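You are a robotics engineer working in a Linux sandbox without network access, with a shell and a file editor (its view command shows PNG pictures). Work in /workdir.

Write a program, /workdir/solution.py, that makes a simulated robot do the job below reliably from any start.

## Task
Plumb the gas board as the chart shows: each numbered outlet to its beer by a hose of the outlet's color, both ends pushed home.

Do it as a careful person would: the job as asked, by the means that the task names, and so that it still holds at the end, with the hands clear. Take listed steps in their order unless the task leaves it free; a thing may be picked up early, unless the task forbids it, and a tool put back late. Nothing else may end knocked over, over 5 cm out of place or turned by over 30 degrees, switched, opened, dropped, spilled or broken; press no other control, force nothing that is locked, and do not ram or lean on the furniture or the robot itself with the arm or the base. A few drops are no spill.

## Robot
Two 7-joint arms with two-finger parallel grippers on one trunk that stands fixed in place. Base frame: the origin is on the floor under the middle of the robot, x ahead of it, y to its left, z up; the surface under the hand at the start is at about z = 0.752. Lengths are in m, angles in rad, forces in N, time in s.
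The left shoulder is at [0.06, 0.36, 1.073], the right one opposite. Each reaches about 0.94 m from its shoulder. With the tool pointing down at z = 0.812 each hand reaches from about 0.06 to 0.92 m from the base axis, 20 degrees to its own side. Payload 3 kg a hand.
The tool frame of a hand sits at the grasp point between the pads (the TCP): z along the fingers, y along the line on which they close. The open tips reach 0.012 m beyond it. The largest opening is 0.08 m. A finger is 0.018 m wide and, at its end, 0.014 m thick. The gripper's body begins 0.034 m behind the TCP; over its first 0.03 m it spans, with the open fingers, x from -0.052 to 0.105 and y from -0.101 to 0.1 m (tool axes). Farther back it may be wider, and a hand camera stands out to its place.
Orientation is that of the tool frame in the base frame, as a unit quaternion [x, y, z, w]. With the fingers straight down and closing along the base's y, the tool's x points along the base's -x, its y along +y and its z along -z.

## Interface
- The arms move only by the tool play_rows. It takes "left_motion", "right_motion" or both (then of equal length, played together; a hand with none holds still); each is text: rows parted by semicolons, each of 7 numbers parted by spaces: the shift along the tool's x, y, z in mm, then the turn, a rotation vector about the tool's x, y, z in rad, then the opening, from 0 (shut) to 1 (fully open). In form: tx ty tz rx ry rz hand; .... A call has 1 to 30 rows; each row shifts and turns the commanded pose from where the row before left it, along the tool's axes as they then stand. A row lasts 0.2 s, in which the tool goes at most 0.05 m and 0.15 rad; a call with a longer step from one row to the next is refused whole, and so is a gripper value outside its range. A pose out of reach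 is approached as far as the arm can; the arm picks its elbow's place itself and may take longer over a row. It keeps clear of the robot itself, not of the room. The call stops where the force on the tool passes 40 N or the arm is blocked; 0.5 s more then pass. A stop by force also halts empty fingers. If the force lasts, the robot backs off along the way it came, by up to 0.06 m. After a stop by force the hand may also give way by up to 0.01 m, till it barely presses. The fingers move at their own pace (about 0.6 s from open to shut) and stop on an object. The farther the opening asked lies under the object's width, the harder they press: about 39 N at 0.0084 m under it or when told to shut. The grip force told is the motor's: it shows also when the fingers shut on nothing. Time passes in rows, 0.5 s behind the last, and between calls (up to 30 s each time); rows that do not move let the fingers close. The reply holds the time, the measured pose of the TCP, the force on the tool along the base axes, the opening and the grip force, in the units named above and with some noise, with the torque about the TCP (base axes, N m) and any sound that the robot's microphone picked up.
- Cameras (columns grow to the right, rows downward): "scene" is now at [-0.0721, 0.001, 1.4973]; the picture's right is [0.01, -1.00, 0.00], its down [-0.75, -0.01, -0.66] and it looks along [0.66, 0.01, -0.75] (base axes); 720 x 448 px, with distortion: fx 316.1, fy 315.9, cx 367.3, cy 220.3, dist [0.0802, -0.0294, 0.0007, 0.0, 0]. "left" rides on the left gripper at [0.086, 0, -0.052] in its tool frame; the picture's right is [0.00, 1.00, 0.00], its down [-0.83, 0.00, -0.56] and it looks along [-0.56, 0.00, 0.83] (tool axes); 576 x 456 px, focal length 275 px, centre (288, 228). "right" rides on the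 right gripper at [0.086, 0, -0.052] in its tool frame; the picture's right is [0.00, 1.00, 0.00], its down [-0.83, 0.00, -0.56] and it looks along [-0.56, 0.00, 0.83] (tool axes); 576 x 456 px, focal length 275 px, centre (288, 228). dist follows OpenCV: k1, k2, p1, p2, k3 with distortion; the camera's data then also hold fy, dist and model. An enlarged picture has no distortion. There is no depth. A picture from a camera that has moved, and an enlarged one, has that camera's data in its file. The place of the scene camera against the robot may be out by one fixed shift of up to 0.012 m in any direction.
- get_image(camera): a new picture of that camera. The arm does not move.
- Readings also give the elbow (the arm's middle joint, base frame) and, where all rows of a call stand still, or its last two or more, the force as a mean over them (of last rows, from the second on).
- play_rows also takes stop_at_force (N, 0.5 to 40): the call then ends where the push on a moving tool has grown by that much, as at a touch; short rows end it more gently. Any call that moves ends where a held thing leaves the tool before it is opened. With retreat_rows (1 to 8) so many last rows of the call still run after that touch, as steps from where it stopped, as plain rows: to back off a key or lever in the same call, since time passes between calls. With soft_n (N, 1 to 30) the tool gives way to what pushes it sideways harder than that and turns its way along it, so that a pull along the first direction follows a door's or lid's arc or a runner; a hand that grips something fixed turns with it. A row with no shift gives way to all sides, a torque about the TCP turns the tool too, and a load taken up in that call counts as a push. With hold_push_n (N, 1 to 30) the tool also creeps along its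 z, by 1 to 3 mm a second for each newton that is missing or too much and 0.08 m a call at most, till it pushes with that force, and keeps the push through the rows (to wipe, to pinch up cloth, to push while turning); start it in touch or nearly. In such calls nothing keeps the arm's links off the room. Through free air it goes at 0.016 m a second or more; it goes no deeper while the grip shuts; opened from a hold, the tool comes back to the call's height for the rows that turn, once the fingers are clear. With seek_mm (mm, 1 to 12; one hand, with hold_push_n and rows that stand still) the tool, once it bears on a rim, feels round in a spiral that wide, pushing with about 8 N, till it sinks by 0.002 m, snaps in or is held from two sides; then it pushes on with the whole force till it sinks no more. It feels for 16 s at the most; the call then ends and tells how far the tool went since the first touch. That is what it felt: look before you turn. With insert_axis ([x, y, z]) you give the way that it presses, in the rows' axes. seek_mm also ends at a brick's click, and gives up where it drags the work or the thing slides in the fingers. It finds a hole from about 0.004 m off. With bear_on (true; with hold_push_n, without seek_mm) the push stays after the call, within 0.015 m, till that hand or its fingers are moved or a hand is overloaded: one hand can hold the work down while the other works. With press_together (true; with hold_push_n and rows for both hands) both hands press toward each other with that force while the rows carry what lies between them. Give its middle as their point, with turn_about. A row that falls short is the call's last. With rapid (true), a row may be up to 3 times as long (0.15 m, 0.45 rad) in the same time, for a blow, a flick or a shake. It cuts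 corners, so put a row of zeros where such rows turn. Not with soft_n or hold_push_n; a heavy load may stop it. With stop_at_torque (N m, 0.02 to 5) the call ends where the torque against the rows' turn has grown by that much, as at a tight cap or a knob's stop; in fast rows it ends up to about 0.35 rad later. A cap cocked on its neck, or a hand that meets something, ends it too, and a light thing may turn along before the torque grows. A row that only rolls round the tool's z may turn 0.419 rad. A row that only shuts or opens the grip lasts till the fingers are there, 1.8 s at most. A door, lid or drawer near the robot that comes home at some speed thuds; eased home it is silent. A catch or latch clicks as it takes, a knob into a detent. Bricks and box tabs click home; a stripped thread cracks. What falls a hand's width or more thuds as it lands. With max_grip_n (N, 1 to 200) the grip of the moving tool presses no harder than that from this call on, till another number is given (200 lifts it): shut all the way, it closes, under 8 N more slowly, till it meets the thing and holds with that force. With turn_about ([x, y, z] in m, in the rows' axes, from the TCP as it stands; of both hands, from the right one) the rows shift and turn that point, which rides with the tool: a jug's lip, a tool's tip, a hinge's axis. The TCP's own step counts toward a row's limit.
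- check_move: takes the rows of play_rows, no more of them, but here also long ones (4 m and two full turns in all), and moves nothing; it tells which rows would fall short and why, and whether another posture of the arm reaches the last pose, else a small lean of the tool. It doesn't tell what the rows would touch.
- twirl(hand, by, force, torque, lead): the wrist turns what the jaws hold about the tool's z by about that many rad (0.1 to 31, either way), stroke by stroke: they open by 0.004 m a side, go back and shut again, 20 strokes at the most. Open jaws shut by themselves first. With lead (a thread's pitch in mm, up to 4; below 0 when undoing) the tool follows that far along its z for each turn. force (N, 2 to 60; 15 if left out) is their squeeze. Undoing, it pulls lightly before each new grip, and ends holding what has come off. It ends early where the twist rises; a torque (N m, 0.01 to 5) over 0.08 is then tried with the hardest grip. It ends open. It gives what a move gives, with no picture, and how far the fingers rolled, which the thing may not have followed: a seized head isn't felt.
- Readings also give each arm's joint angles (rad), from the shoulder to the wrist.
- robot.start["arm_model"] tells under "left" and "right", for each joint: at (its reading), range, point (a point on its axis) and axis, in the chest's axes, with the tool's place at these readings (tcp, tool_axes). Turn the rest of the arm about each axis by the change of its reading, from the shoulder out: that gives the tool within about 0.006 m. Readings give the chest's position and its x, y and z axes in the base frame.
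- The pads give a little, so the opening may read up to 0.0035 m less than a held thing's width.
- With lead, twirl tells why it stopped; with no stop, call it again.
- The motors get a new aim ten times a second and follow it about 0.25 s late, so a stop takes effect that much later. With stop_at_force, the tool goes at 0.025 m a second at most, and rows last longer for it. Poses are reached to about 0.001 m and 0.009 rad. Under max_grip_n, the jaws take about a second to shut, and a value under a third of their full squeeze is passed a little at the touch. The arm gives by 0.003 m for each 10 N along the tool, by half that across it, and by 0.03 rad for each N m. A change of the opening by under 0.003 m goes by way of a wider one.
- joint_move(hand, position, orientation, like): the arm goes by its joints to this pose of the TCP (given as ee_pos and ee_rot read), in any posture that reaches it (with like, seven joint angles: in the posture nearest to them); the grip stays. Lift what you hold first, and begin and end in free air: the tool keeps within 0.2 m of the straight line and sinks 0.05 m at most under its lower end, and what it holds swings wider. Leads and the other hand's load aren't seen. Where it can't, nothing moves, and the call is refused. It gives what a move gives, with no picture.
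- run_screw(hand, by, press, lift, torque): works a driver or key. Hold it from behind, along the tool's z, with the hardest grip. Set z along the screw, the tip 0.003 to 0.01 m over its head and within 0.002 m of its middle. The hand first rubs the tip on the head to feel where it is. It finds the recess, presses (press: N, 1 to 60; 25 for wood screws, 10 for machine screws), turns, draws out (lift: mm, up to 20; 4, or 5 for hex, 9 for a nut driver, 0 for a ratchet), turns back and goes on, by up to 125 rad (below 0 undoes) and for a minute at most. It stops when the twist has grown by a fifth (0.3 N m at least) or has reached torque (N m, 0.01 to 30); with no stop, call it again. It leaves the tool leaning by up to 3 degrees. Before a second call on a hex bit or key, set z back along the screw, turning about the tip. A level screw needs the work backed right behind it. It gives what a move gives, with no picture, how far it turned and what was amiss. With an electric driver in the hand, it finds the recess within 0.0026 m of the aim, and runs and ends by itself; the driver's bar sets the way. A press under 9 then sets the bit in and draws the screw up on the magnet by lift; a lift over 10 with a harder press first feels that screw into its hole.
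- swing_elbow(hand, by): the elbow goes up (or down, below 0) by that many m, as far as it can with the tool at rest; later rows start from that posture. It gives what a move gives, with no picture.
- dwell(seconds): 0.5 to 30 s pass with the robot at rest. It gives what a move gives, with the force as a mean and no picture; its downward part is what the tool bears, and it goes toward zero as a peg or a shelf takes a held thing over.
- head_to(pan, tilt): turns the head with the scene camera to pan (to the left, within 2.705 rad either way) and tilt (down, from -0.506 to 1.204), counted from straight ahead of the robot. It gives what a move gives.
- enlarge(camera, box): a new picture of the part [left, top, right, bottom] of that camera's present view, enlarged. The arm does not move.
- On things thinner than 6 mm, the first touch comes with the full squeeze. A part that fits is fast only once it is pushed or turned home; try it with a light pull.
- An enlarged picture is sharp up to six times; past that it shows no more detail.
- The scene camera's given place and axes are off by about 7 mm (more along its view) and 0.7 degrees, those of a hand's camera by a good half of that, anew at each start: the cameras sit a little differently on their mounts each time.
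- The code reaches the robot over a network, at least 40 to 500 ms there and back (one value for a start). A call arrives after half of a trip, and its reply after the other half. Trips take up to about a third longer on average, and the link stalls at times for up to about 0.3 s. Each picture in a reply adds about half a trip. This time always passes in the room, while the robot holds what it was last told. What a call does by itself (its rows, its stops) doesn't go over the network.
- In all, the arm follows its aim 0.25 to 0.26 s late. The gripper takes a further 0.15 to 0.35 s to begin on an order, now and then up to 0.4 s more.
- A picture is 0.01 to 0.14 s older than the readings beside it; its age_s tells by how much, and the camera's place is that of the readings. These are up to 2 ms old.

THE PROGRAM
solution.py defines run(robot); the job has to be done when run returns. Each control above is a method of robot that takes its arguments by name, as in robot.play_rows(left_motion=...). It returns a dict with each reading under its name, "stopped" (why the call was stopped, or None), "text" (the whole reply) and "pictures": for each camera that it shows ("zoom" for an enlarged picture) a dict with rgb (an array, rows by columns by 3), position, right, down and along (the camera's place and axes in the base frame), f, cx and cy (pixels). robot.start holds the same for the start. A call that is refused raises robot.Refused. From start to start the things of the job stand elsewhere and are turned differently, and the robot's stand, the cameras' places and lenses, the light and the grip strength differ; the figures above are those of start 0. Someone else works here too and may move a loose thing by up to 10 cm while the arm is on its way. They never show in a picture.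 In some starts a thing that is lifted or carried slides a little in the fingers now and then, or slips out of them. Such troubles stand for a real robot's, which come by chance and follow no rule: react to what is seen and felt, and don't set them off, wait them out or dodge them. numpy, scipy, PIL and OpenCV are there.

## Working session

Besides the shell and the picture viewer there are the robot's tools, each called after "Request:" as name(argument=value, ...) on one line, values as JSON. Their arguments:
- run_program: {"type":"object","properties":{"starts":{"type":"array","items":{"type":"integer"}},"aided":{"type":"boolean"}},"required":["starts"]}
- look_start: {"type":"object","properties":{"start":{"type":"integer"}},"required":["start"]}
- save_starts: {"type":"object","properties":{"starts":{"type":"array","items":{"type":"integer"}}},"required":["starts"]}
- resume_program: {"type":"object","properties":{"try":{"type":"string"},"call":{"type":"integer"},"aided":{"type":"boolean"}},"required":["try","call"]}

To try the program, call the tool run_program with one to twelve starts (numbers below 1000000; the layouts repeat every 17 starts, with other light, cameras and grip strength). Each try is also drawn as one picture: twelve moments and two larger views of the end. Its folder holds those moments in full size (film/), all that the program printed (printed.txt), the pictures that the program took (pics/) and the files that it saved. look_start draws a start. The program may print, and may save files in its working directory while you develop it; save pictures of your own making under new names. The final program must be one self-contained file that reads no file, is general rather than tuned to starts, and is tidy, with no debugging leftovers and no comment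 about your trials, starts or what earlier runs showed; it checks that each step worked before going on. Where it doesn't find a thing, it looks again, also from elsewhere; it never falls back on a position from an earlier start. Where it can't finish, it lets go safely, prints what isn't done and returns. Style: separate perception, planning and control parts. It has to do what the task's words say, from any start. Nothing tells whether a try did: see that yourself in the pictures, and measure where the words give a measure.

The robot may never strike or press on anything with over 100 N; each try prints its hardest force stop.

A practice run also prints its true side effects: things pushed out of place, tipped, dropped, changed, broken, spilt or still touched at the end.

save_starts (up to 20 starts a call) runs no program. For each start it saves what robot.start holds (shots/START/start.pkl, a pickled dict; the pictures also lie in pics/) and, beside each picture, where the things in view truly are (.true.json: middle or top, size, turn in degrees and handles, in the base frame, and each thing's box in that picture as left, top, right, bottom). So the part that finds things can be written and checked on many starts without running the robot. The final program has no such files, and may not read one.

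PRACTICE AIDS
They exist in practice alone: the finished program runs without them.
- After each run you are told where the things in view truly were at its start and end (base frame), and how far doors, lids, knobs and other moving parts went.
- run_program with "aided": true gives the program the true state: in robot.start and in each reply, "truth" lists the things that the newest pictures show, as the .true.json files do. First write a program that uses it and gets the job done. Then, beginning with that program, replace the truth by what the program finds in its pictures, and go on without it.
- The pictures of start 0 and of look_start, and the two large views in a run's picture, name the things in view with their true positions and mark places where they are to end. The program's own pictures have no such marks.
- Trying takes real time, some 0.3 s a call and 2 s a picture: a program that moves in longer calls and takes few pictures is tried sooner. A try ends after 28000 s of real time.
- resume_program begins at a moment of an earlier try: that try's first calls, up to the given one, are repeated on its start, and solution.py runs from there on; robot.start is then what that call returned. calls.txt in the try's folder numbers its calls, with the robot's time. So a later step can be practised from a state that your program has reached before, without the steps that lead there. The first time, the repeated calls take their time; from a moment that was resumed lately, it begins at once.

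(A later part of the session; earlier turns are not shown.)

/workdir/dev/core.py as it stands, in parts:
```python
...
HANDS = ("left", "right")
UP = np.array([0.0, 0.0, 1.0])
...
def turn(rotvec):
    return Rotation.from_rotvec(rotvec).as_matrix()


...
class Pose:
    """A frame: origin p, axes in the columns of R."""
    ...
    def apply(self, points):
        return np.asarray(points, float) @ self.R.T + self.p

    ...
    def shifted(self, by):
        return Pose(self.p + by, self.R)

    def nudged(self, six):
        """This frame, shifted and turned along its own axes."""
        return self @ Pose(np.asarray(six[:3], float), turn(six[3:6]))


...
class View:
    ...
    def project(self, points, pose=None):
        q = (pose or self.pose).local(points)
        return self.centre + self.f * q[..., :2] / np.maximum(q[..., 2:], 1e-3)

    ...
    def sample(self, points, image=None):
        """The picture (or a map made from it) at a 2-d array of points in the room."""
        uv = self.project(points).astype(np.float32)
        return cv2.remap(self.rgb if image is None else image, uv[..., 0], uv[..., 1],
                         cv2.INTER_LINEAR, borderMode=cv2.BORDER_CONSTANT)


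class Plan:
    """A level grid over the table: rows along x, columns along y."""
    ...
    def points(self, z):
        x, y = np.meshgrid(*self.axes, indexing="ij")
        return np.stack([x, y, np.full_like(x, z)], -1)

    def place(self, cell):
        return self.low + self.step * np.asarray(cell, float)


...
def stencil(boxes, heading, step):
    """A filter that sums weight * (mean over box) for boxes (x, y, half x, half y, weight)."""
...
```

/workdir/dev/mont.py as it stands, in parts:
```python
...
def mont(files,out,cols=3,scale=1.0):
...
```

Request:
run_program(starts=[0,8,13,16])

```text
start 0: the program ran to its end; ended at 57 s after 40 calls; force stops 0; side effects: none; picture: runs/006_start0/film.png
truly, at the start (base frame, m): red gas hose middle [0.488, 0.344, 0.744]; red hose plug middle [0.469, 0.25, 0.748], turned -170.0 degrees; red hose plug middle [0.536, 0.261, 0.748], turned -171.0 degrees; red gas hose middle [0.619, -0.427, 0.744]; red hose plug middle [0.587, -0.337, 0.748], turned -1.0 degrees; red hose plug middle [0.655, -0.339, 0.748], turned -1.0 degrees; red gas hose middle [0.736, 0.317, 0.744]; red hose plug middle [0.721, 0.223, 0.748], turned -169.0 degrees; red hose plug middle [0.787, 0.236, 0.748], turned -169.0 degrees; red gas hose middle [0.721, -0.366, 0.744]; red hose plug middle [0.73, -0.271, 0.748], turned -26.0 degrees; red hose plug middle [0.791, -0.301, 0.748], turned -26.0 degrees; blue gas hose middle [0.64, 0.359, 0.744]; blue hose plug middle [0.593, 0.276, 0.748], turned 171.0 degrees; blue hose plug middle [0.66, 0.266, 0.748], turned 171.0 degrees; blue gas hose middle [0.462, -0.396, 0.744]
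truly, at the end (base frame, m): red gas hose middle [0.488, 0.344, 0.744]; red hose plug middle [0.469, 0.25, 0.748], turned -170.0 degrees; red hose plug middle [0.536, 0.261, 0.748], turned -171.0 degrees; red gas hose middle [0.619, -0.427, 0.744]; red hose plug middle [0.587, -0.337, 0.748], turned -1.0 degrees; red hose plug middle [0.655, -0.339, 0.748], turned -1.0 degrees; red gas hose middle [0.736, 0.317, 0.744]; red hose plug middle [0.721, 0.223, 0.748], turned -169.0 degrees; red hose plug middle [0.787, 0.236, 0.748], turned -169.0 degrees; red gas hose middle [0.721, -0.366, 0.744]; red hose plug middle [0.73, -0.271, 0.748], turned -26.0 degrees; red hose plug middle [0.791, -0.301, 0.748], turned -26.0 degrees; blue gas hose middle [0.64, 0.359, 0.744]; blue hose plug middle [0.593, 0.276, 0.748], turned 171.0 degrees; blue hose plug middle [0.66, 0.266, 0.748], turned 171.0 degrees; blue gas hose middle [0.462, -0.396, 0.744]
0.58917886 [ 0.624 -0.028  0.752]
left 0 True None [ 0.0016  0.0011 -0.0006] [ 0.0862  0.0008 -0.0513] [-0.5624 -0.0009  0.8269] 12.2
left 1 True None [ 0.0004  0.0004 -0.0003] [ 0.0862  0.0001 -0.0514] [-0.5618 -0.0012  0.8273] 14.9
left 2 True None [-0.0065  0.0085 -0.0048] [ 0.086   0.0006 -0.0514] [-5.608e-01  5.000e-04  8.279e-01] 18.3
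left 3 True None [ 0.0013  0.0021 -0.0127] [ 0.0872  0.0001 -0.0514] [-5.617e-01  5.000e-04  8.273e-01] 21.4
left 4 True None [ 0.0074  0.0077 -0.0114] [ 0.0869 -0.0006 -0.0514] [-5.624e-01  2.000e-04  8.269e-01] 23.6
left top True None [0.635 0.302 1.023]
left top True None [0.697 0.244 1.023]
right 0 True None [-0.0008 -0.0012  0.0001] [ 0.0858  0.0003 -0.0521] [-5.619e-01  4.000e-04  8.272e-01] 36.9
right 1 True None [-0.0014 -0.0015  0.0009] [ 0.0859  0.     -0.052 ] [-5.616e-01  5.000e-04  8.274e-01] 38.9
right 2 True None [-0.0008 -0.0011  0.0011] [ 0.0861 -0.0003 -0.0521] [-0.5602 -0.0014  0.8284] 42.4
right 3 True None [-0.0007 -0.0014  0.0004] [ 0.0863 -0.0006 -0.0521] [-5.617e-01 -1.000e-04  8.273e-01] 45.5
right 4 True None [-0.0001 -0.0003  0.0012] [ 0.0868 -0.0003 -0.0521] [-0.5622 -0.0015  0.827 ] 47.7
right top True None [ 0.658 -0.358  1.023]
right top True None [ 0.716 -0.296  1.023]
real 67.38457775115967 1797869615.6476996

start 8: the program ran to its end; ended at 55 s after 40 calls; force stops 0; side effects: none; picture: runs/006_start8/film.png
truly, at the start (base frame, m): red gas hose middle [0.566, 0.303, 0.746]; red hose plug middle [0.536, 0.213, 0.749], turned -177.0 degrees; red hose plug middle [0.602, 0.214, 0.748], turned -178.0 degrees; red gas hose middle [0.586, -0.525, 0.744]; red hose plug middle [0.586, -0.433, 0.748], turned -22.0 degrees; red hose plug middle [0.644, -0.448, 0.748], turned -17.0 degrees; red gas hose middle [0.746, 0.255, 0.744]; red hose plug middle [0.699, 0.171, 0.748], turned 171.0 degrees; red hose plug middle [0.766, 0.161, 0.748], turned 171.0 degrees; red gas hose middle [0.76, -0.494, 0.744]; red hose plug middle [0.722, -0.406, 0.748], turned 2.0 degrees; red hose plug middle [0.79, -0.403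, 0.748], turned 2.0 degrees; blue gas hose middle [0.528, 0.229, 0.744]; blue hose plug middle [0.508, 0.135, 0.748], turned -171.0 degrees; blue hose plug middle [0.575, 0.147, 0.748], turned -172.0 degrees; blue gas hose middle [0.558, -0.521, 0.75]
truly, at the end (base frame, m): red gas hose middle [0.566, 0.303, 0.746]; red hose plug middle [0.536, 0.213, 0.749], turned -177.0 degrees; red hose plug middle [0.602, 0.214, 0.748], turned -178.0 degrees; red gas hose middle [0.586, -0.525, 0.744]; red hose plug middle [0.586, -0.433, 0.748], turned -22.0 degrees; red hose plug middle [0.644, -0.448, 0.748], turned -17.0 degrees; red gas hose middle [0.746, 0.255, 0.744]; red hose plug middle [0.699, 0.171, 0.748], turned 171.0 degrees; red hose plug middle [0.766, 0.161, 0.748], turned 171.0 degrees; red gas hose middle [0.76, -0.494, 0.744]; red hose plug middle [0.722, -0.406, 0.748], turned 2.0 degrees; red hose plug middle [0.79, -0.403, 0.748], turned 2.0 degrees; blue gas hose middle [0.528, 0.229, 0.744]; blue hose plug middle [0.508, 0.135, 0.748], turned -171.0 degrees; blue hose plug middle [0.575, 0.147, 0.748], turned -172.0 degrees; blue gas hose middle [0.558, -0.521, 0.75]
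0.5932308 [ 0.616 -0.152  0.752]
left 0 True None [ 0.0002 -0.0004  0.0002] [ 0.086  -0.     -0.0513] [-0.5633 -0.0012  0.8263] 12.2
left 1 True None [ 0.0003 -0.0005  0.    ] [ 0.0863 -0.0004 -0.0513] [-0.5638 -0.0009  0.8259] 14.3
left 2 True None [-0.0208  0.0315 -0.016 ] [ 0.0859 -0.0002 -0.0532] [-0.5625  0.      0.8268] 17.4
left 3 True None [ 0.0349  0.1205 -0.0365] [ 0.0863 -0.0007 -0.0519] [-5.634e-01 -2.000e-04  8.262e-01] 18.5
left 4 True None [ 0.0069  0.1356 -0.0341] [ 0.0862  0.0002 -0.0518] [-5.628e-01 -8.000e-04  8.266e-01] 20.8
left top True None [0.627 0.178 1.023]
left top True None [0.689 0.12  1.023]
right 0 True None [ 0.     -0.0006 -0.0001] [ 0.0865 -0.0004 -0.0519] [-0.5624 -0.0015  0.8269] 34.1
right 1 True None [0.0005 0.0006 0.    ] [ 0.0863 -0.0006 -0.0518] [-5.617e-01 -6.000e-04  8.273e-01] 36.3
right 2 True None [-0.0007  0.0003 -0.0006] [ 0.0864 -0.0002 -0.0519] [-5.619e-01 -1.000e-04  8.272e-01] 40.0
right 3 True None [-0.0006 -0.0002 -0.0007] [ 0.0865 -0.0005 -0.0526] [-5.625e-01 -6.000e-04  8.268e-01] 43.3
right 4 True None [-0.0003  0.0004 -0.0003] [ 0.0868  0.0003 -0.0521] [-0.5636 -0.0021  0.826 ] 45.6
right top True None [ 0.65  -0.482  1.023]
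right top True None [ 0.708 -0.42   1.023]
real 66.1036114692688 1797869612.0883818

start 13: the program ran to its end; ended at 57 s after 40 calls; force stops 0; side effects: none; picture: runs/006_start13/film.png
truly, at the start (base frame, m): red gas hose middle [0.493, 0.409, 0.744]; red hose plug middle [0.446, 0.325, 0.748], turned 171.0 degrees; red hose plug middle [0.513, 0.315, 0.748], turned 171.0 degrees; red gas hose middle [0.587, -0.272, 0.744]; red hose plug middle [0.574, -0.177, 0.748], turned -13.0 degrees; red hose plug middle [0.64, -0.192, 0.748], turned -13.0 degrees; red gas hose middle [0.818, 0.437, 0.744]; red hose plug middle [0.744, 0.377, 0.748], turned 150.0 degrees; red hose plug middle [0.803, 0.343, 0.748], turned 150.0 degrees; red gas hose middle [0.802, -0.259, 0.744]; red hose plug middle [0.743, -0.183, 0.748], turned 16.0 degrees; red hose plug middle [0.809, -0.163, 0.748], turned 17.0 degrees; blue gas hose middle [0.571, 0.463, 0.744]; blue hose plug middle [0.574, 0.368, 0.748], turned -157.0 degrees; blue hose plug middle [0.637, 0.394, 0.748], turned -157.0 degrees; blue gas hose middle [0.471, -0.332, 0.744]
truly, at the end (base frame, m): red gas hose middle [0.493, 0.409, 0.744]; red hose plug middle [0.446, 0.325, 0.748], turned 171.0 degrees; red hose plug middle [0.513, 0.315, 0.748], turned 171.0 degrees; red gas hose middle [0.587, -0.272, 0.744]; red hose plug middle [0.574, -0.177, 0.748], turned -13.0 degrees; red hose plug middle [0.64, -0.192, 0.748], turned -13.0 degrees; red gas hose middle [0.818, 0.437, 0.744]; red hose plug middle [0.744, 0.377, 0.748], turned 150.0 degrees; red hose plug middle [0.803, 0.343, 0.748], turned 150.0 degrees; red gas hose middle [0.802, -0.259, 0.744]; red hose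 plug middle [0.743, -0.183, 0.748], turned 16.0 degrees; red hose plug middle [0.809, -0.163, 0.748], turned 17.0 degrees; blue gas hose middle [0.571, 0.463, 0.744]; blue hose plug middle [0.574, 0.368, 0.748], turned -157.0 degrees; blue hose plug middle [0.637, 0.394, 0.748], turned -157.0 degrees; blue gas hose middle [0.471, -0.332, 0.744]
0.5555695 [0.6   0.088 0.752]
left 0 True None [ 0.0005  0.0012 -0.0007] [ 0.0859  0.0002 -0.0512] [-5.631e-01 -3.000e-04  8.264e-01] 12.7
left 1 True None [-0.0006 -0.0004 -0.0007] [ 0.086  0.    -0.051] [-0.5629 -0.0019  0.8265] 14.6
left 2 True None [-0.0009  0.0005  0.0001] [ 0.0855  0.0008 -0.0514] [-0.5628 -0.001   0.8266] 18.1
left 3 True None [ 0.     -0.0005  0.0002] [ 0.0866  0.0008 -0.051 ] [-5.621e-01  2.000e-04  8.271e-01] 21.2
left 4 True None [-0.     -0.0008 -0.0005] [ 0.0868  0.0001 -0.0513] [-0.5629  0.0014  0.8265] 23.3
left top True None [0.622 0.418 1.023]
left top True None [0.682 0.358 1.023]
right 0 True None [ 0.0001 -0.0005  0.0008] [ 0.086  -0.0006 -0.0522] [-5.626e-01  6.000e-04  8.268e-01] 38.2
right 1 True None [-0.0005 -0.0004  0.001 ] [ 0.0858 -0.0004 -0.0521] [-5.614e-01 -5.000e-04  8.275e-01] 40.1
right 2 True None [-0.0085 -0.0127 -0.0065] [ 0.0865 -0.0006 -0.0523] [-5.628e-01 -1.000e-04  8.266e-01] 43.3
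right 3 True None [ 0.0037 -0.0042 -0.0165] [ 0.0868 -0.0003 -0.0521] [-5.629e-01 -5.000e-04  8.265e-01] 46.4
right 4 True None [ 0.0101 -0.0101 -0.0142] [ 0.0867 -0.0003 -0.0524] [-0.5614 -0.0011  0.8275] 48.5
right top True None [ 0.622 -0.242  1.023]
right top True None [ 0.682 -0.182  1.023]
real 68.41408491134644 1797869612.480993

start 16: the program ran to its end; ended at 68 s after 40 calls; force stops 0; side effects: none; picture: runs/006_start16/film.png
truly, at the start (base frame, m): red gas hose middle [0.547, 0.282, 0.744]; red hose plug middle [0.508, 0.195, 0.748], turned 177.0 degrees; red hose plug middle [0.576, 0.191, 0.748], turned 177.0 degrees; red gas hose middle [0.579, -0.34, 0.751]; red hose plug middle [0.658, -0.323, 0.75], turned 119.0 degrees; red hose plug middle [0.666, -0.346, 0.755], turned 70.0 degrees; red gas hose middle [0.78, 0.279, 0.747]; red hose plug middle [0.836, 0.21, 0.748], turned -121.0 degrees; red hose plug middle [0.851, 0.227, 0.748], turned -146.0 degrees; red gas hose middle [0.782, -0.454, 0.744]; red hose plug middle [0.761, -0.36, 0.748], turned -8.0 degrees; red hose plug middle [0.828, -0.37, 0.748], turned -8.0 degrees; blue gas hose middle [0.699, 0.31, 0.744]; blue hose plug middle [0.635, 0.239, 0.748], turned 158.0 degrees; blue hose plug middle [0.695, 0.215, 0.748], turned 156.0 degrees; blue gas hose middle [0.592, -0.358, 0.748]
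truly, at the end (base frame, m): red gas hose middle [0.547, 0.282, 0.744]; red hose plug middle [0.508, 0.195, 0.748], turned 177.0 degrees; red hose plug middle [0.576, 0.191, 0.748], turned 177.0 degrees; red gas hose middle [0.579, -0.34, 0.751]; red hose plug middle [0.658, -0.323, 0.75], turned 119.0 degrees; red hose plug middle [0.666, -0.346, 0.755], turned 70.0 degrees; red gas hose middle [0.782, -0.454, 0.744]; red hose plug middle [0.761, -0.36, 0.748], turned -8.0 degrees; red hose plug middle [0.828, -0.37, 0.748], turned -8.0 degrees; blue gas hose middle [0.699, 0.31, 0.744]; blue hose plug middle [0.695, 0.215, 0.748], turned 156.0 degrees; blue gas hose middle [0.592, -0.358, 0.748]; blue hose plug middle [0.496, -0.371, 0.748], turned 77.0 degrees; blue hose plug middle [0.512, -0.304, 0.748], turned 77.0 degrees
0.61254185 [ 0.652 -0.064  0.752]
left 0 True None [ 0.0004 -0.      0.0003] [ 0.0859  0.0003 -0.0517] [-0.5627 -0.0011  0.8266] 15.7
left 1 True None [ 0.0004  0.0007 -0.0003] [ 0.0863  0.     -0.0516] [-5.630e-01  3.000e-04  8.265e-01] 19.1
left 2 True None [-0.0158  0.0246 -0.0127] [ 0.0865  0.0007 -0.0517] [-0.5613  0.0016  0.8276] 22.6
left 3 True None [ 0.0351  0.0994 -0.0334] [ 0.0861  0.     -0.0515] [-5.625e-01  1.000e-04  8.268e-01] 24.7
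left 4 True None [ 0.0086  0.1174 -0.0327] [ 0.0864  0.0005 -0.0511] [-5.639e-01 -3.000e-04  8.259e-01] 27.5
left top True None [0.663 0.266 1.023]
left top True None [0.725 0.208 1.023]
right 0 True None [-0.0002 -0.001  -0.0005] [ 0.0858  0.0001 -0.0524] [-0.5632  0.0015  0.8263] 43.7
right 1 True None [ 0.0004  0.0001 -0.0006] [ 0.086  -0.0001 -0.0523] [-5.623e-01  6.000e-04  8.270e-01] 46.3
right 2 True None [-0.0032 -0.0056 -0.0032] [ 0.0863 -0.0001 -0.0521] [-5.624e-01  3.000e-04  8.269e-01] 50.7
right 3 True None [ 0.0022 -0.0015 -0.0072] [ 0.0866 -0.0003 -0.052 ] [-5.628e-01  3.000e-04  8.266e-01] 54.5
right 4 True None [ 0.0039 -0.0035 -0.0072] [ 0.0866 -0.0003 -0.0521] [-5.608e-01 -5.000e-04  8.280e-01] 57.3
right top True None [ 0.686 -0.394  1.023]
right top True None [ 0.744 -0.332  1.023]
real 78.18728733062744 1797869615.532495
```

```bash
cd /workdir; ls runs; tail -qn1 runs/*/printed.txt | grep real
```

```text
002_start1
003_start0
004_start0
005_start0
006_start0
006_start13
006_start16
006_start8
real 67.38457775115967 1797869615.6476996
real 68.41408491134644 1797869612.480993
real 78.18728733062744 1797869615.532495
real 66.1036114692688 1797869612.0883818
```

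```bash
cd /workdir; python3 - <<'EOF'
import sys,pickle; sys.path.insert(0,'dev')
from core import *; from mont import mont
D={s:pickle.load(open(f'runs/006_start{s}/D.pkl','rb')) for s in (0,8,13,16)}
mont([D[s][h,k][0].rgb for s,h in((13,'left'),(8,'right'),(16,'right')) for k in range(5)],'tmp/a.png',5,0.66)
mont([D[s][k].rgb for s in (8,13,16) for k in ('scene','chart','s_right')],'tmp/b.png',3,0.85)
mont([D[s][h,'top',0].rgb for s in (8,13,16) for h in HANDS],'tmp/c.png',3,1)
print([(k,D[13][k].rgb.shape,D[13][k].f) for k in ('scene','chart','labels','s_right')])
EOF
```

```text
[('scene', (450, 720, 3), 419.6), ('chart', (450, 720, 3), 1354.5), ('labels', (450, 720, 3), 1628.9), ('s_right', (450, 720, 3), 1148.5)]
```

View /workdir/tmp/a.png

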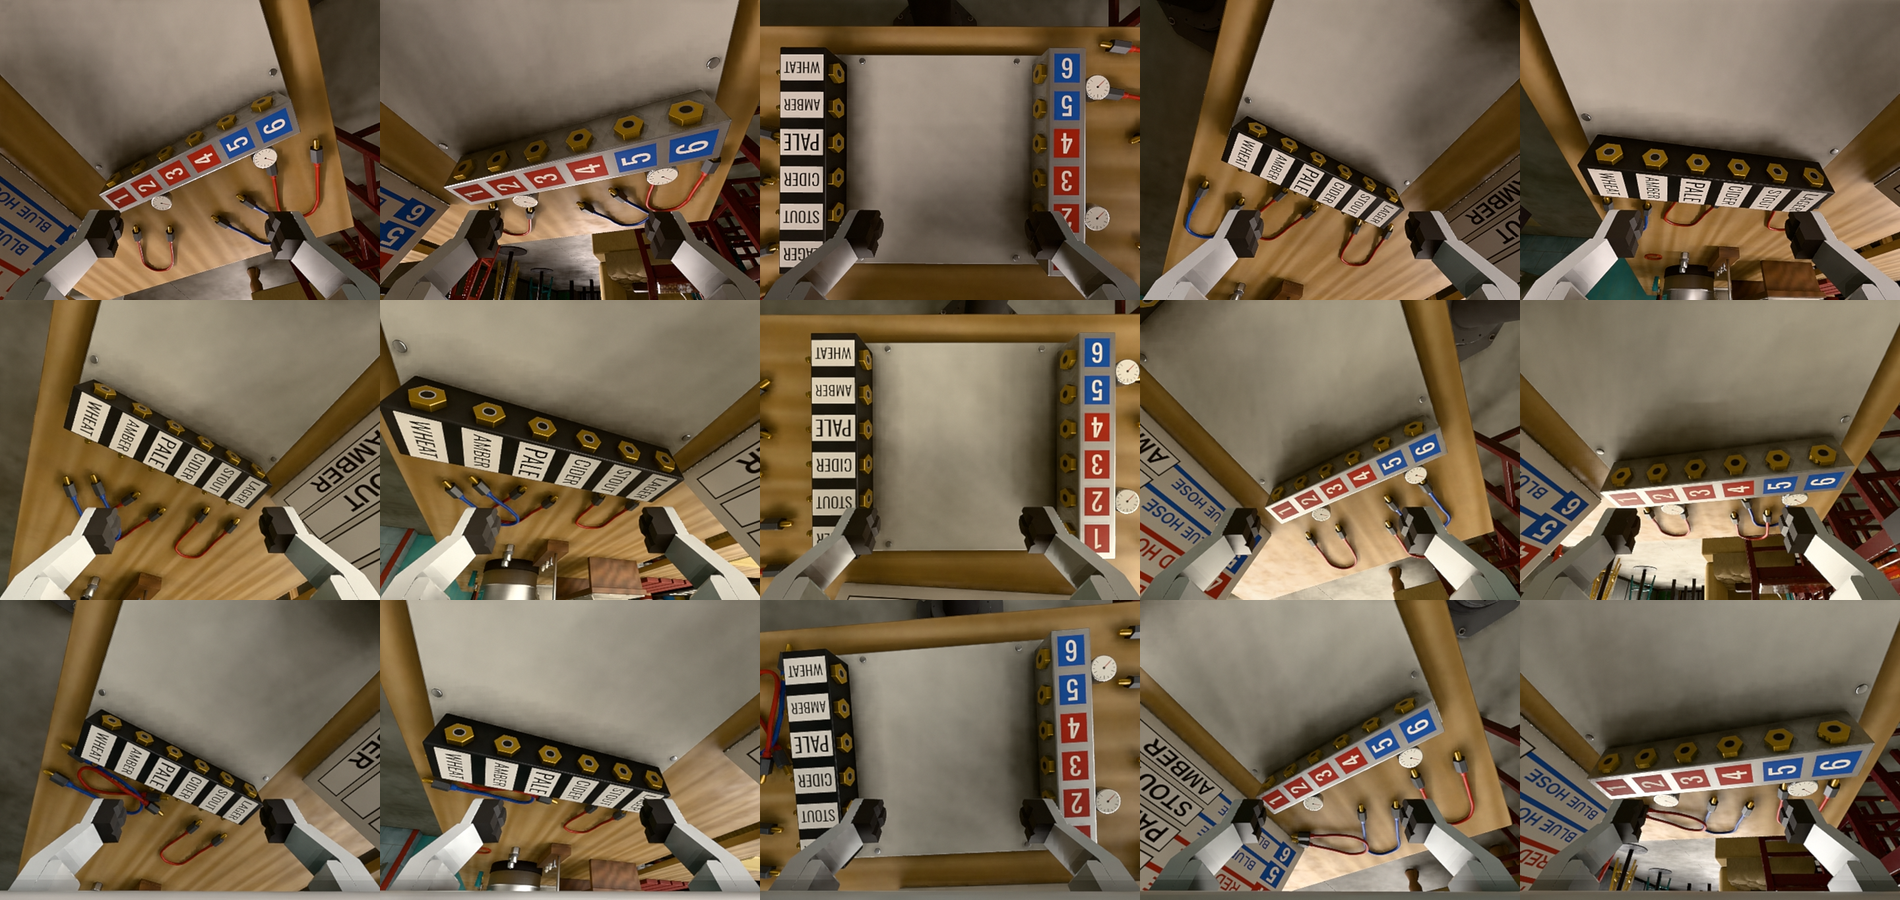

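View /workdir/tmp/b.png

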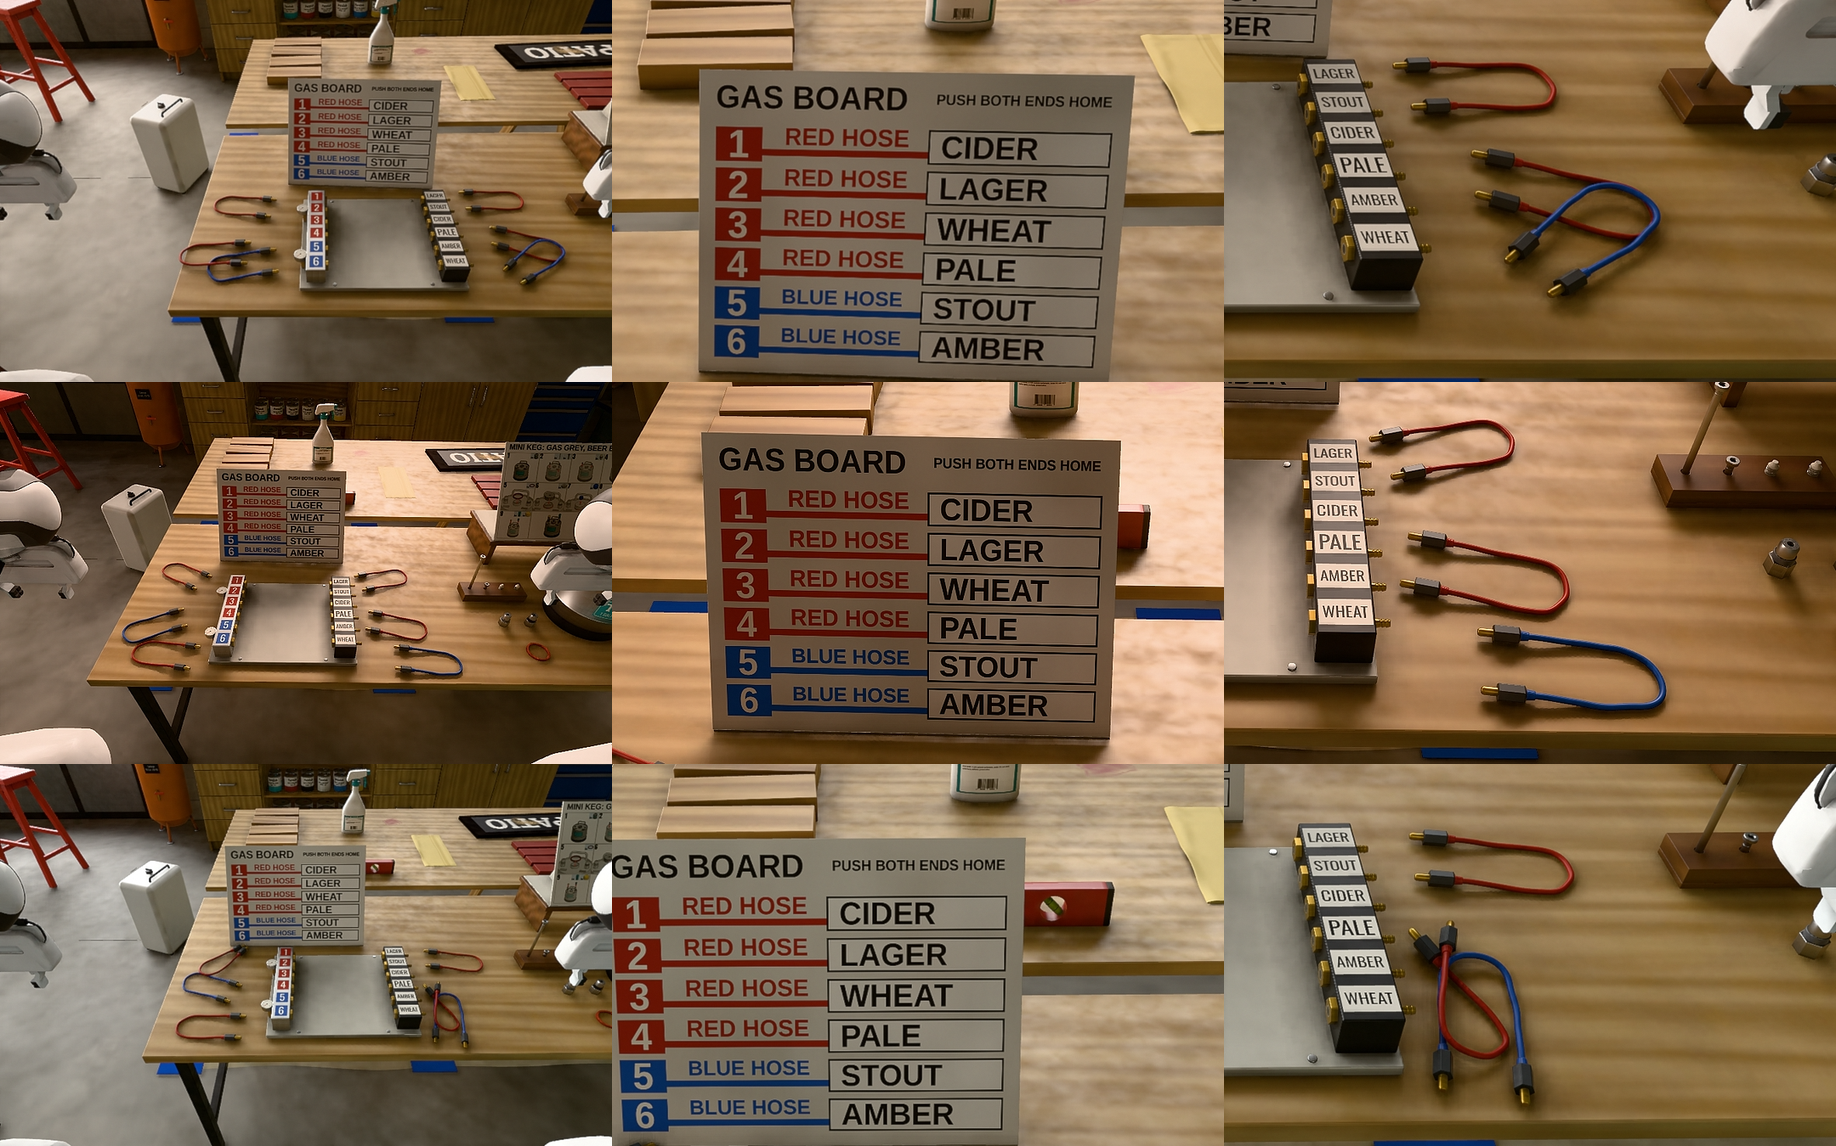

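View /workdir/tmp/c.png

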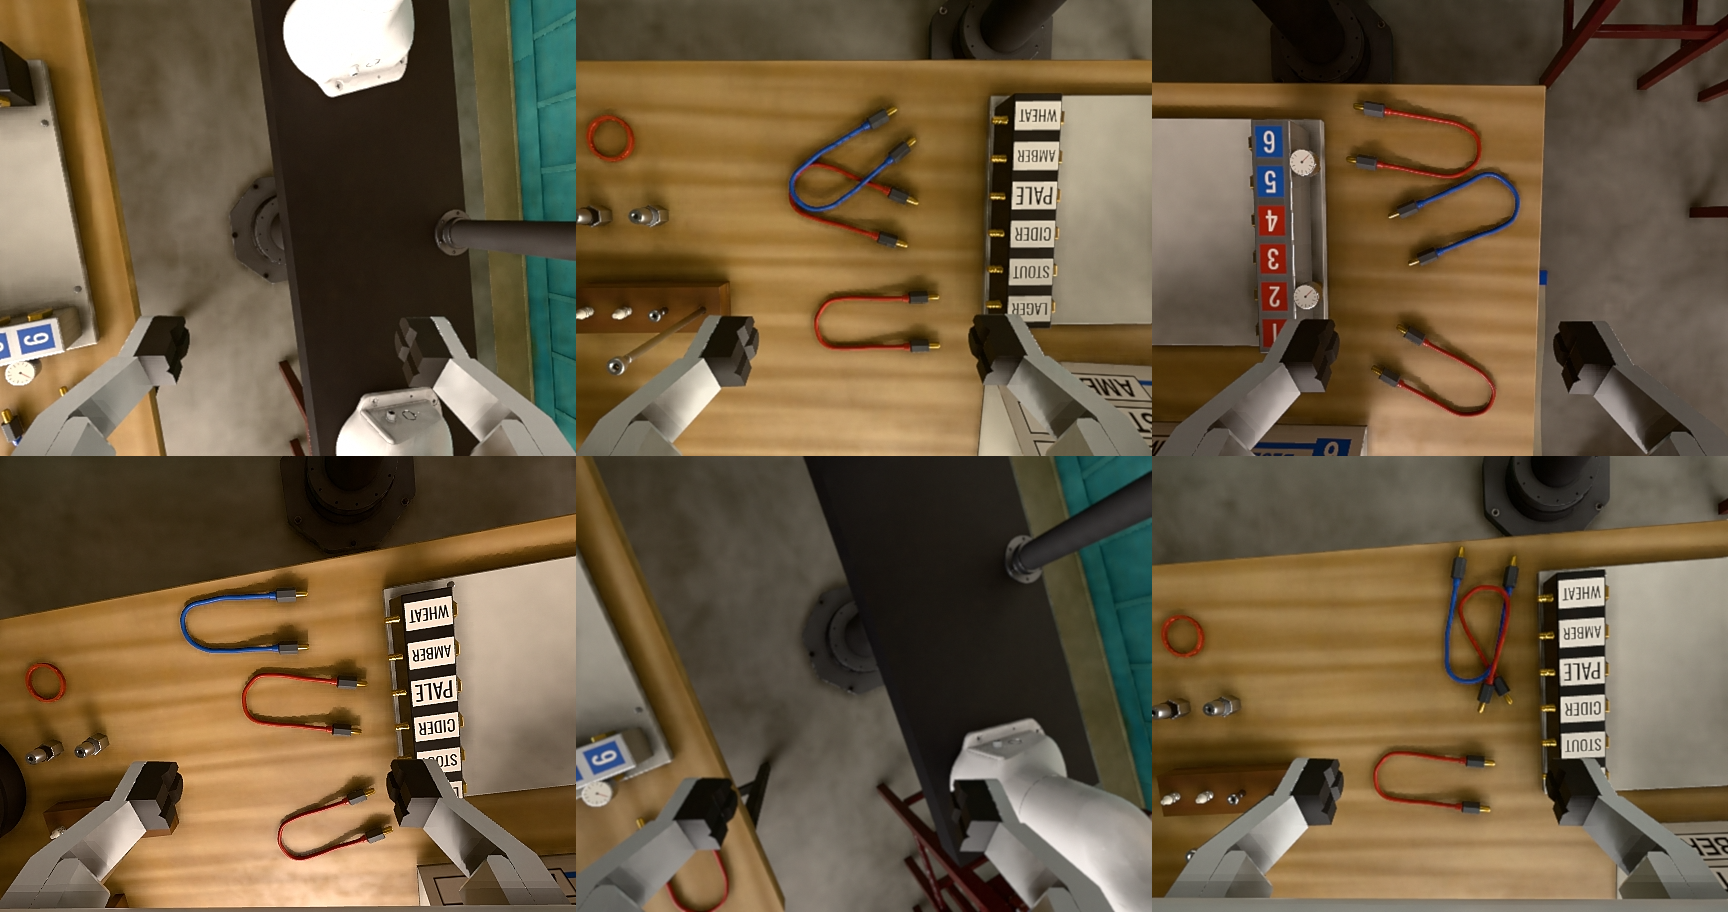

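```bash
cd /workdir; cat > dev/t_ba.py <<'EOF'
import sys,pickle; sys.path.insert(0,'dev')
from core import *; from mont import mont
np.set_printoptions(precision=4,suppress=True,linewidth=200)
D={s:pickle.load(open(f'runs/006_start{s}/D.pkl','rb')) for s in (0,8,13,16)}
ims=[]
for s,h in((0,'right'),(13,'left'),(8,'right')):
    v=D[s][h,2][0]; b=D[s]['board']
    c=b.p+([0.045,0,0] if s==13 else 0)
    g=Plan(c-[0.17,0.21,0],c+[0.17,0.21,0],0.0005)
    im=v.sample(g.points(0.802))[::-1,::-1].copy()
    ims.append(im)
mont(ims[1:],'tmp/a.png',2)
EOF
python3 dev/t_ba.py
```

```text
(no output)
```

View /workdir/tmp/a.png

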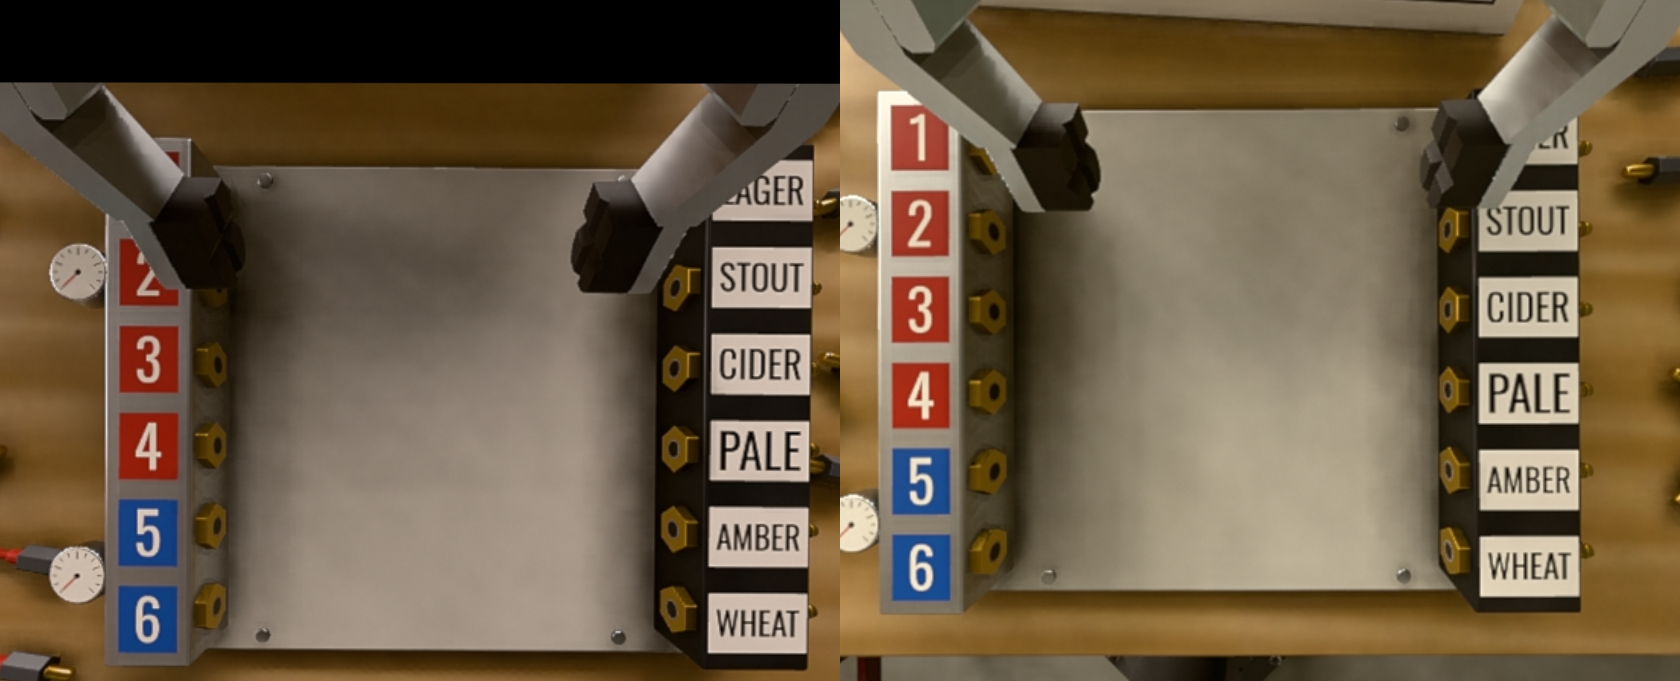

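```bash
cd /workdir; cat > dev/t_ba.py <<'EOF'
import sys,pickle; sys.path.insert(0,'dev')
from core import *; from mont import mont
np.set_printoptions(precision=4,suppress=True,linewidth=200)
D={s:pickle.load(open(f'runs/006_start{s}/D.pkl','rb')) for s in (0,8,13,16)}
HALF=[(0.017,0.015),(0.0155,0.025)]
def feature(rgb,bar):
    c=rgb.astype(np.float32)+10
    return (c.max(-1)-c[...,1]*0-c.min(-1))/c.max(-1)*0+np.abs(c[...,0]-c[...,2])/c.max(-1)*1.0-np.clip((np.minimum(c[...,0],c[...,1])-c[...,2])/c.max(-1),0,1) if bar==0 else np.sqrt(c.min(-1)/255)
def marks(view,board,dims,bar,reach):
    pitch,yy,zz=dims[0],dims[1+bar],dims[3+bar]
    step=0.0005; hx,hy=HALF[bar]
    xs=pitch*(2.5-np.arange(6))
    m=reach+0.008
    g=Plan((xs[-1]-hx-m,yy-hy-m),(xs[0]+hx+m,yy+hy+m),step)
    f=feature(view.sample(board.apply(g.points(zz))),bar)
    w=0.001
    sides=[cv2.filter2D(f,-1,stencil([(sx*(hx-w),sy*(hy-w),w if sx else hx-.003,w if sy else hy-.003,1),(sx*(hx+w),sy*(hy+w),w if sx else hx-.003,w if sy else hy-.003,-1)],0,step)) for sx,sy in((1,0),(-1,0),(0,1),(0,-1))]
    resp=sum(sides)/4; weakest=np.min(sides,0)
    n=int(reach/step)
    cells=np.round((np.c_[xs,np.full(6,yy)]-g.low)/step).astype(int)
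    tot=sum(resp[i-n:i+n+1,j-n:j+n+1] for i,j in cells)
    cells+=np.array(np.unravel_index(tot.argmax(),tot.shape))-n
    out=[]
    for k,(i,j) in enumerate(cells):
        win=resp[i-6:i+7,j-6:j+7]; a,b=np.array(np.unravel_index(win.argmax(),win.shape))-6+(i,j)
        if weakest[a,b]<0.04 or max(abs(a-i),abs(b-j))==6: continue
        sub=[(l-r)/(2*(l+r-2*resp[a,b])) for l,r in((resp[a-1,b],resp[a+1,b]),(resp[a,b-1],resp[a,b+1]))]
        out.append((bar,k,view.project(board.apply([*g.place(np.add((a,b),sub)),zz])),weakest[a,b]))
    return out
res={}
for s in D:
    board=D[s]['board']; board=board.shifted(np.array([0.045 if s==13 else 0,0,0]))
    V=[(HANDS.index(h),D[s][h,k][0]) for h in HANDS for k in range(5) if not(h=='left' and s in(8,16) and k>2)]
    x=np.r_[board.p[:2],0,np.zeros(12),0.0445,0.146,-0.149,0.802,0.802]
    def bp(x): return Pose(np.array([x[0],x[1],0]),turn(UP*x[2]))
    for it,reach in enumerate((0.02,0.01,0.004)):
        obs=[]
        for h,v in V:
            v.pose=v.told.nudged(x[3+6*h:9+6*h])
            for bar in(0,1):
                obs+=[(h,v,*m) for m in marks(v,bp(x),x[15:],bar,reach)]
        def r(x):
            d=x[15:]
            e=[v.project(bp(x).apply([d[0]*(2.5-k),d[1+bar],d[3+bar]]),v.told.nudged(x[3+6*h:9+6*h]))-uv for h,v,bar,k,uv,_ in obs]
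            return np.r_[np.ravel(e),x[3:15]/np.tile([.004]*3+[.007]*3,2)*0.2,(d[1]+d[2]+0.003)*1e4]
        sol=least_squares(r,x,loss='cauchy',f_scale=0.5 if it else 2,x_scale=0.001); x=sol.x
        e=np.linalg.norm(sol.fun[:2*len(obs)].reshape(-1,2),axis=1)
    print(s,len(obs),'med',np.median(e).round(2),np.percentile(e,90).round(2),'board',x[:3],'dims',x[15:]); print('   ',x[3:9],x[9:15])
    sd=np.sqrt(np.diag(np.linalg.inv(sol.jac.T@sol.jac)))*0.2; print('   sd',sd*1000)
    res[s]=x
pickle.dump(res,open('tmp/ba.pkl','wb'))
EOF
python3 dev/t_ba.py
```

```text
0 69 med 0.33 1.09 board [ 0.6103 -0.0318 -0.0001] dims [ 0.0441  0.154  -0.157   0.7985  0.798 ]
    [-0.0009 -0.002   0.     -0.0027  0.0013 -0.0118] [-0.0043  0.0018  0.0074  0.006   0.0049  0.0077]
   sd [0.0376 0.0832 0.6652 0.241  0.1701 0.1446 0.7246 0.7004 0.7333 0.2113 0.1907 0.1349 0.7817 0.6191 0.7081 0.0476 0.1187 0.1187 0.1288 0.1408]
8 51 med 0.21 0.58 board [ 0.6098 -0.1319 -0.003 ] dims [ 0.0439  0.1536 -0.1566  0.7988  0.7984]
    [ 0.0006  0.0012 -0.0041  0.0183 -0.0116 -0.0074] [-0.0009 -0.0004 -0.0006  0.0019  0.0054  0.0065]
   sd [0.054  0.1222 0.8028 0.4154 0.3798 0.2974 1.5236 1.5894 1.0521 0.2524 0.1985 0.1997 0.7989 0.6955 0.7907 0.0558 0.1391 0.1391 0.1658 0.1469]
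13 56 med 0.26 0.86 board [0.6543 0.0686 0.0009] dims [ 0.044   0.1537 -0.1567  0.7976  0.7972]
    [-0.0021 -0.0016  0.0015  0.0046 -0.0032 -0.0082] [ 0.0015  0.0018 -0.0022 -0.0061  0.0023  0.0072]
   sd [0.1132 0.1254 0.7713 0.2356 0.225  0.2197 1.0221 0.741  0.8083 0.2216 0.2607 0.2129 1.2102 0.7122 0.87   0.0638 0.1492 0.1492 0.13   0.1516]
16 50 med 0.17 0.27 board [ 0.6603 -0.0819  0.0007] dims [ 0.044   0.1537 -0.1567  0.7987  0.7987]
    [ 0.008  -0.0022 -0.0009  0.009  -0.0053 -0.0013] [-0.0012  0.0037 -0.0054  0.0077 -0.0043  0.0008]
   sd [0.0523 0.1066 0.676  0.2641 0.2743 0.2315 1.1797 1.0951 0.796  0.2085 0.1886 0.1772 0.7635 0.6135 0.707  0.0486 0.1255 0.1255 0.1406 0.1448]
```

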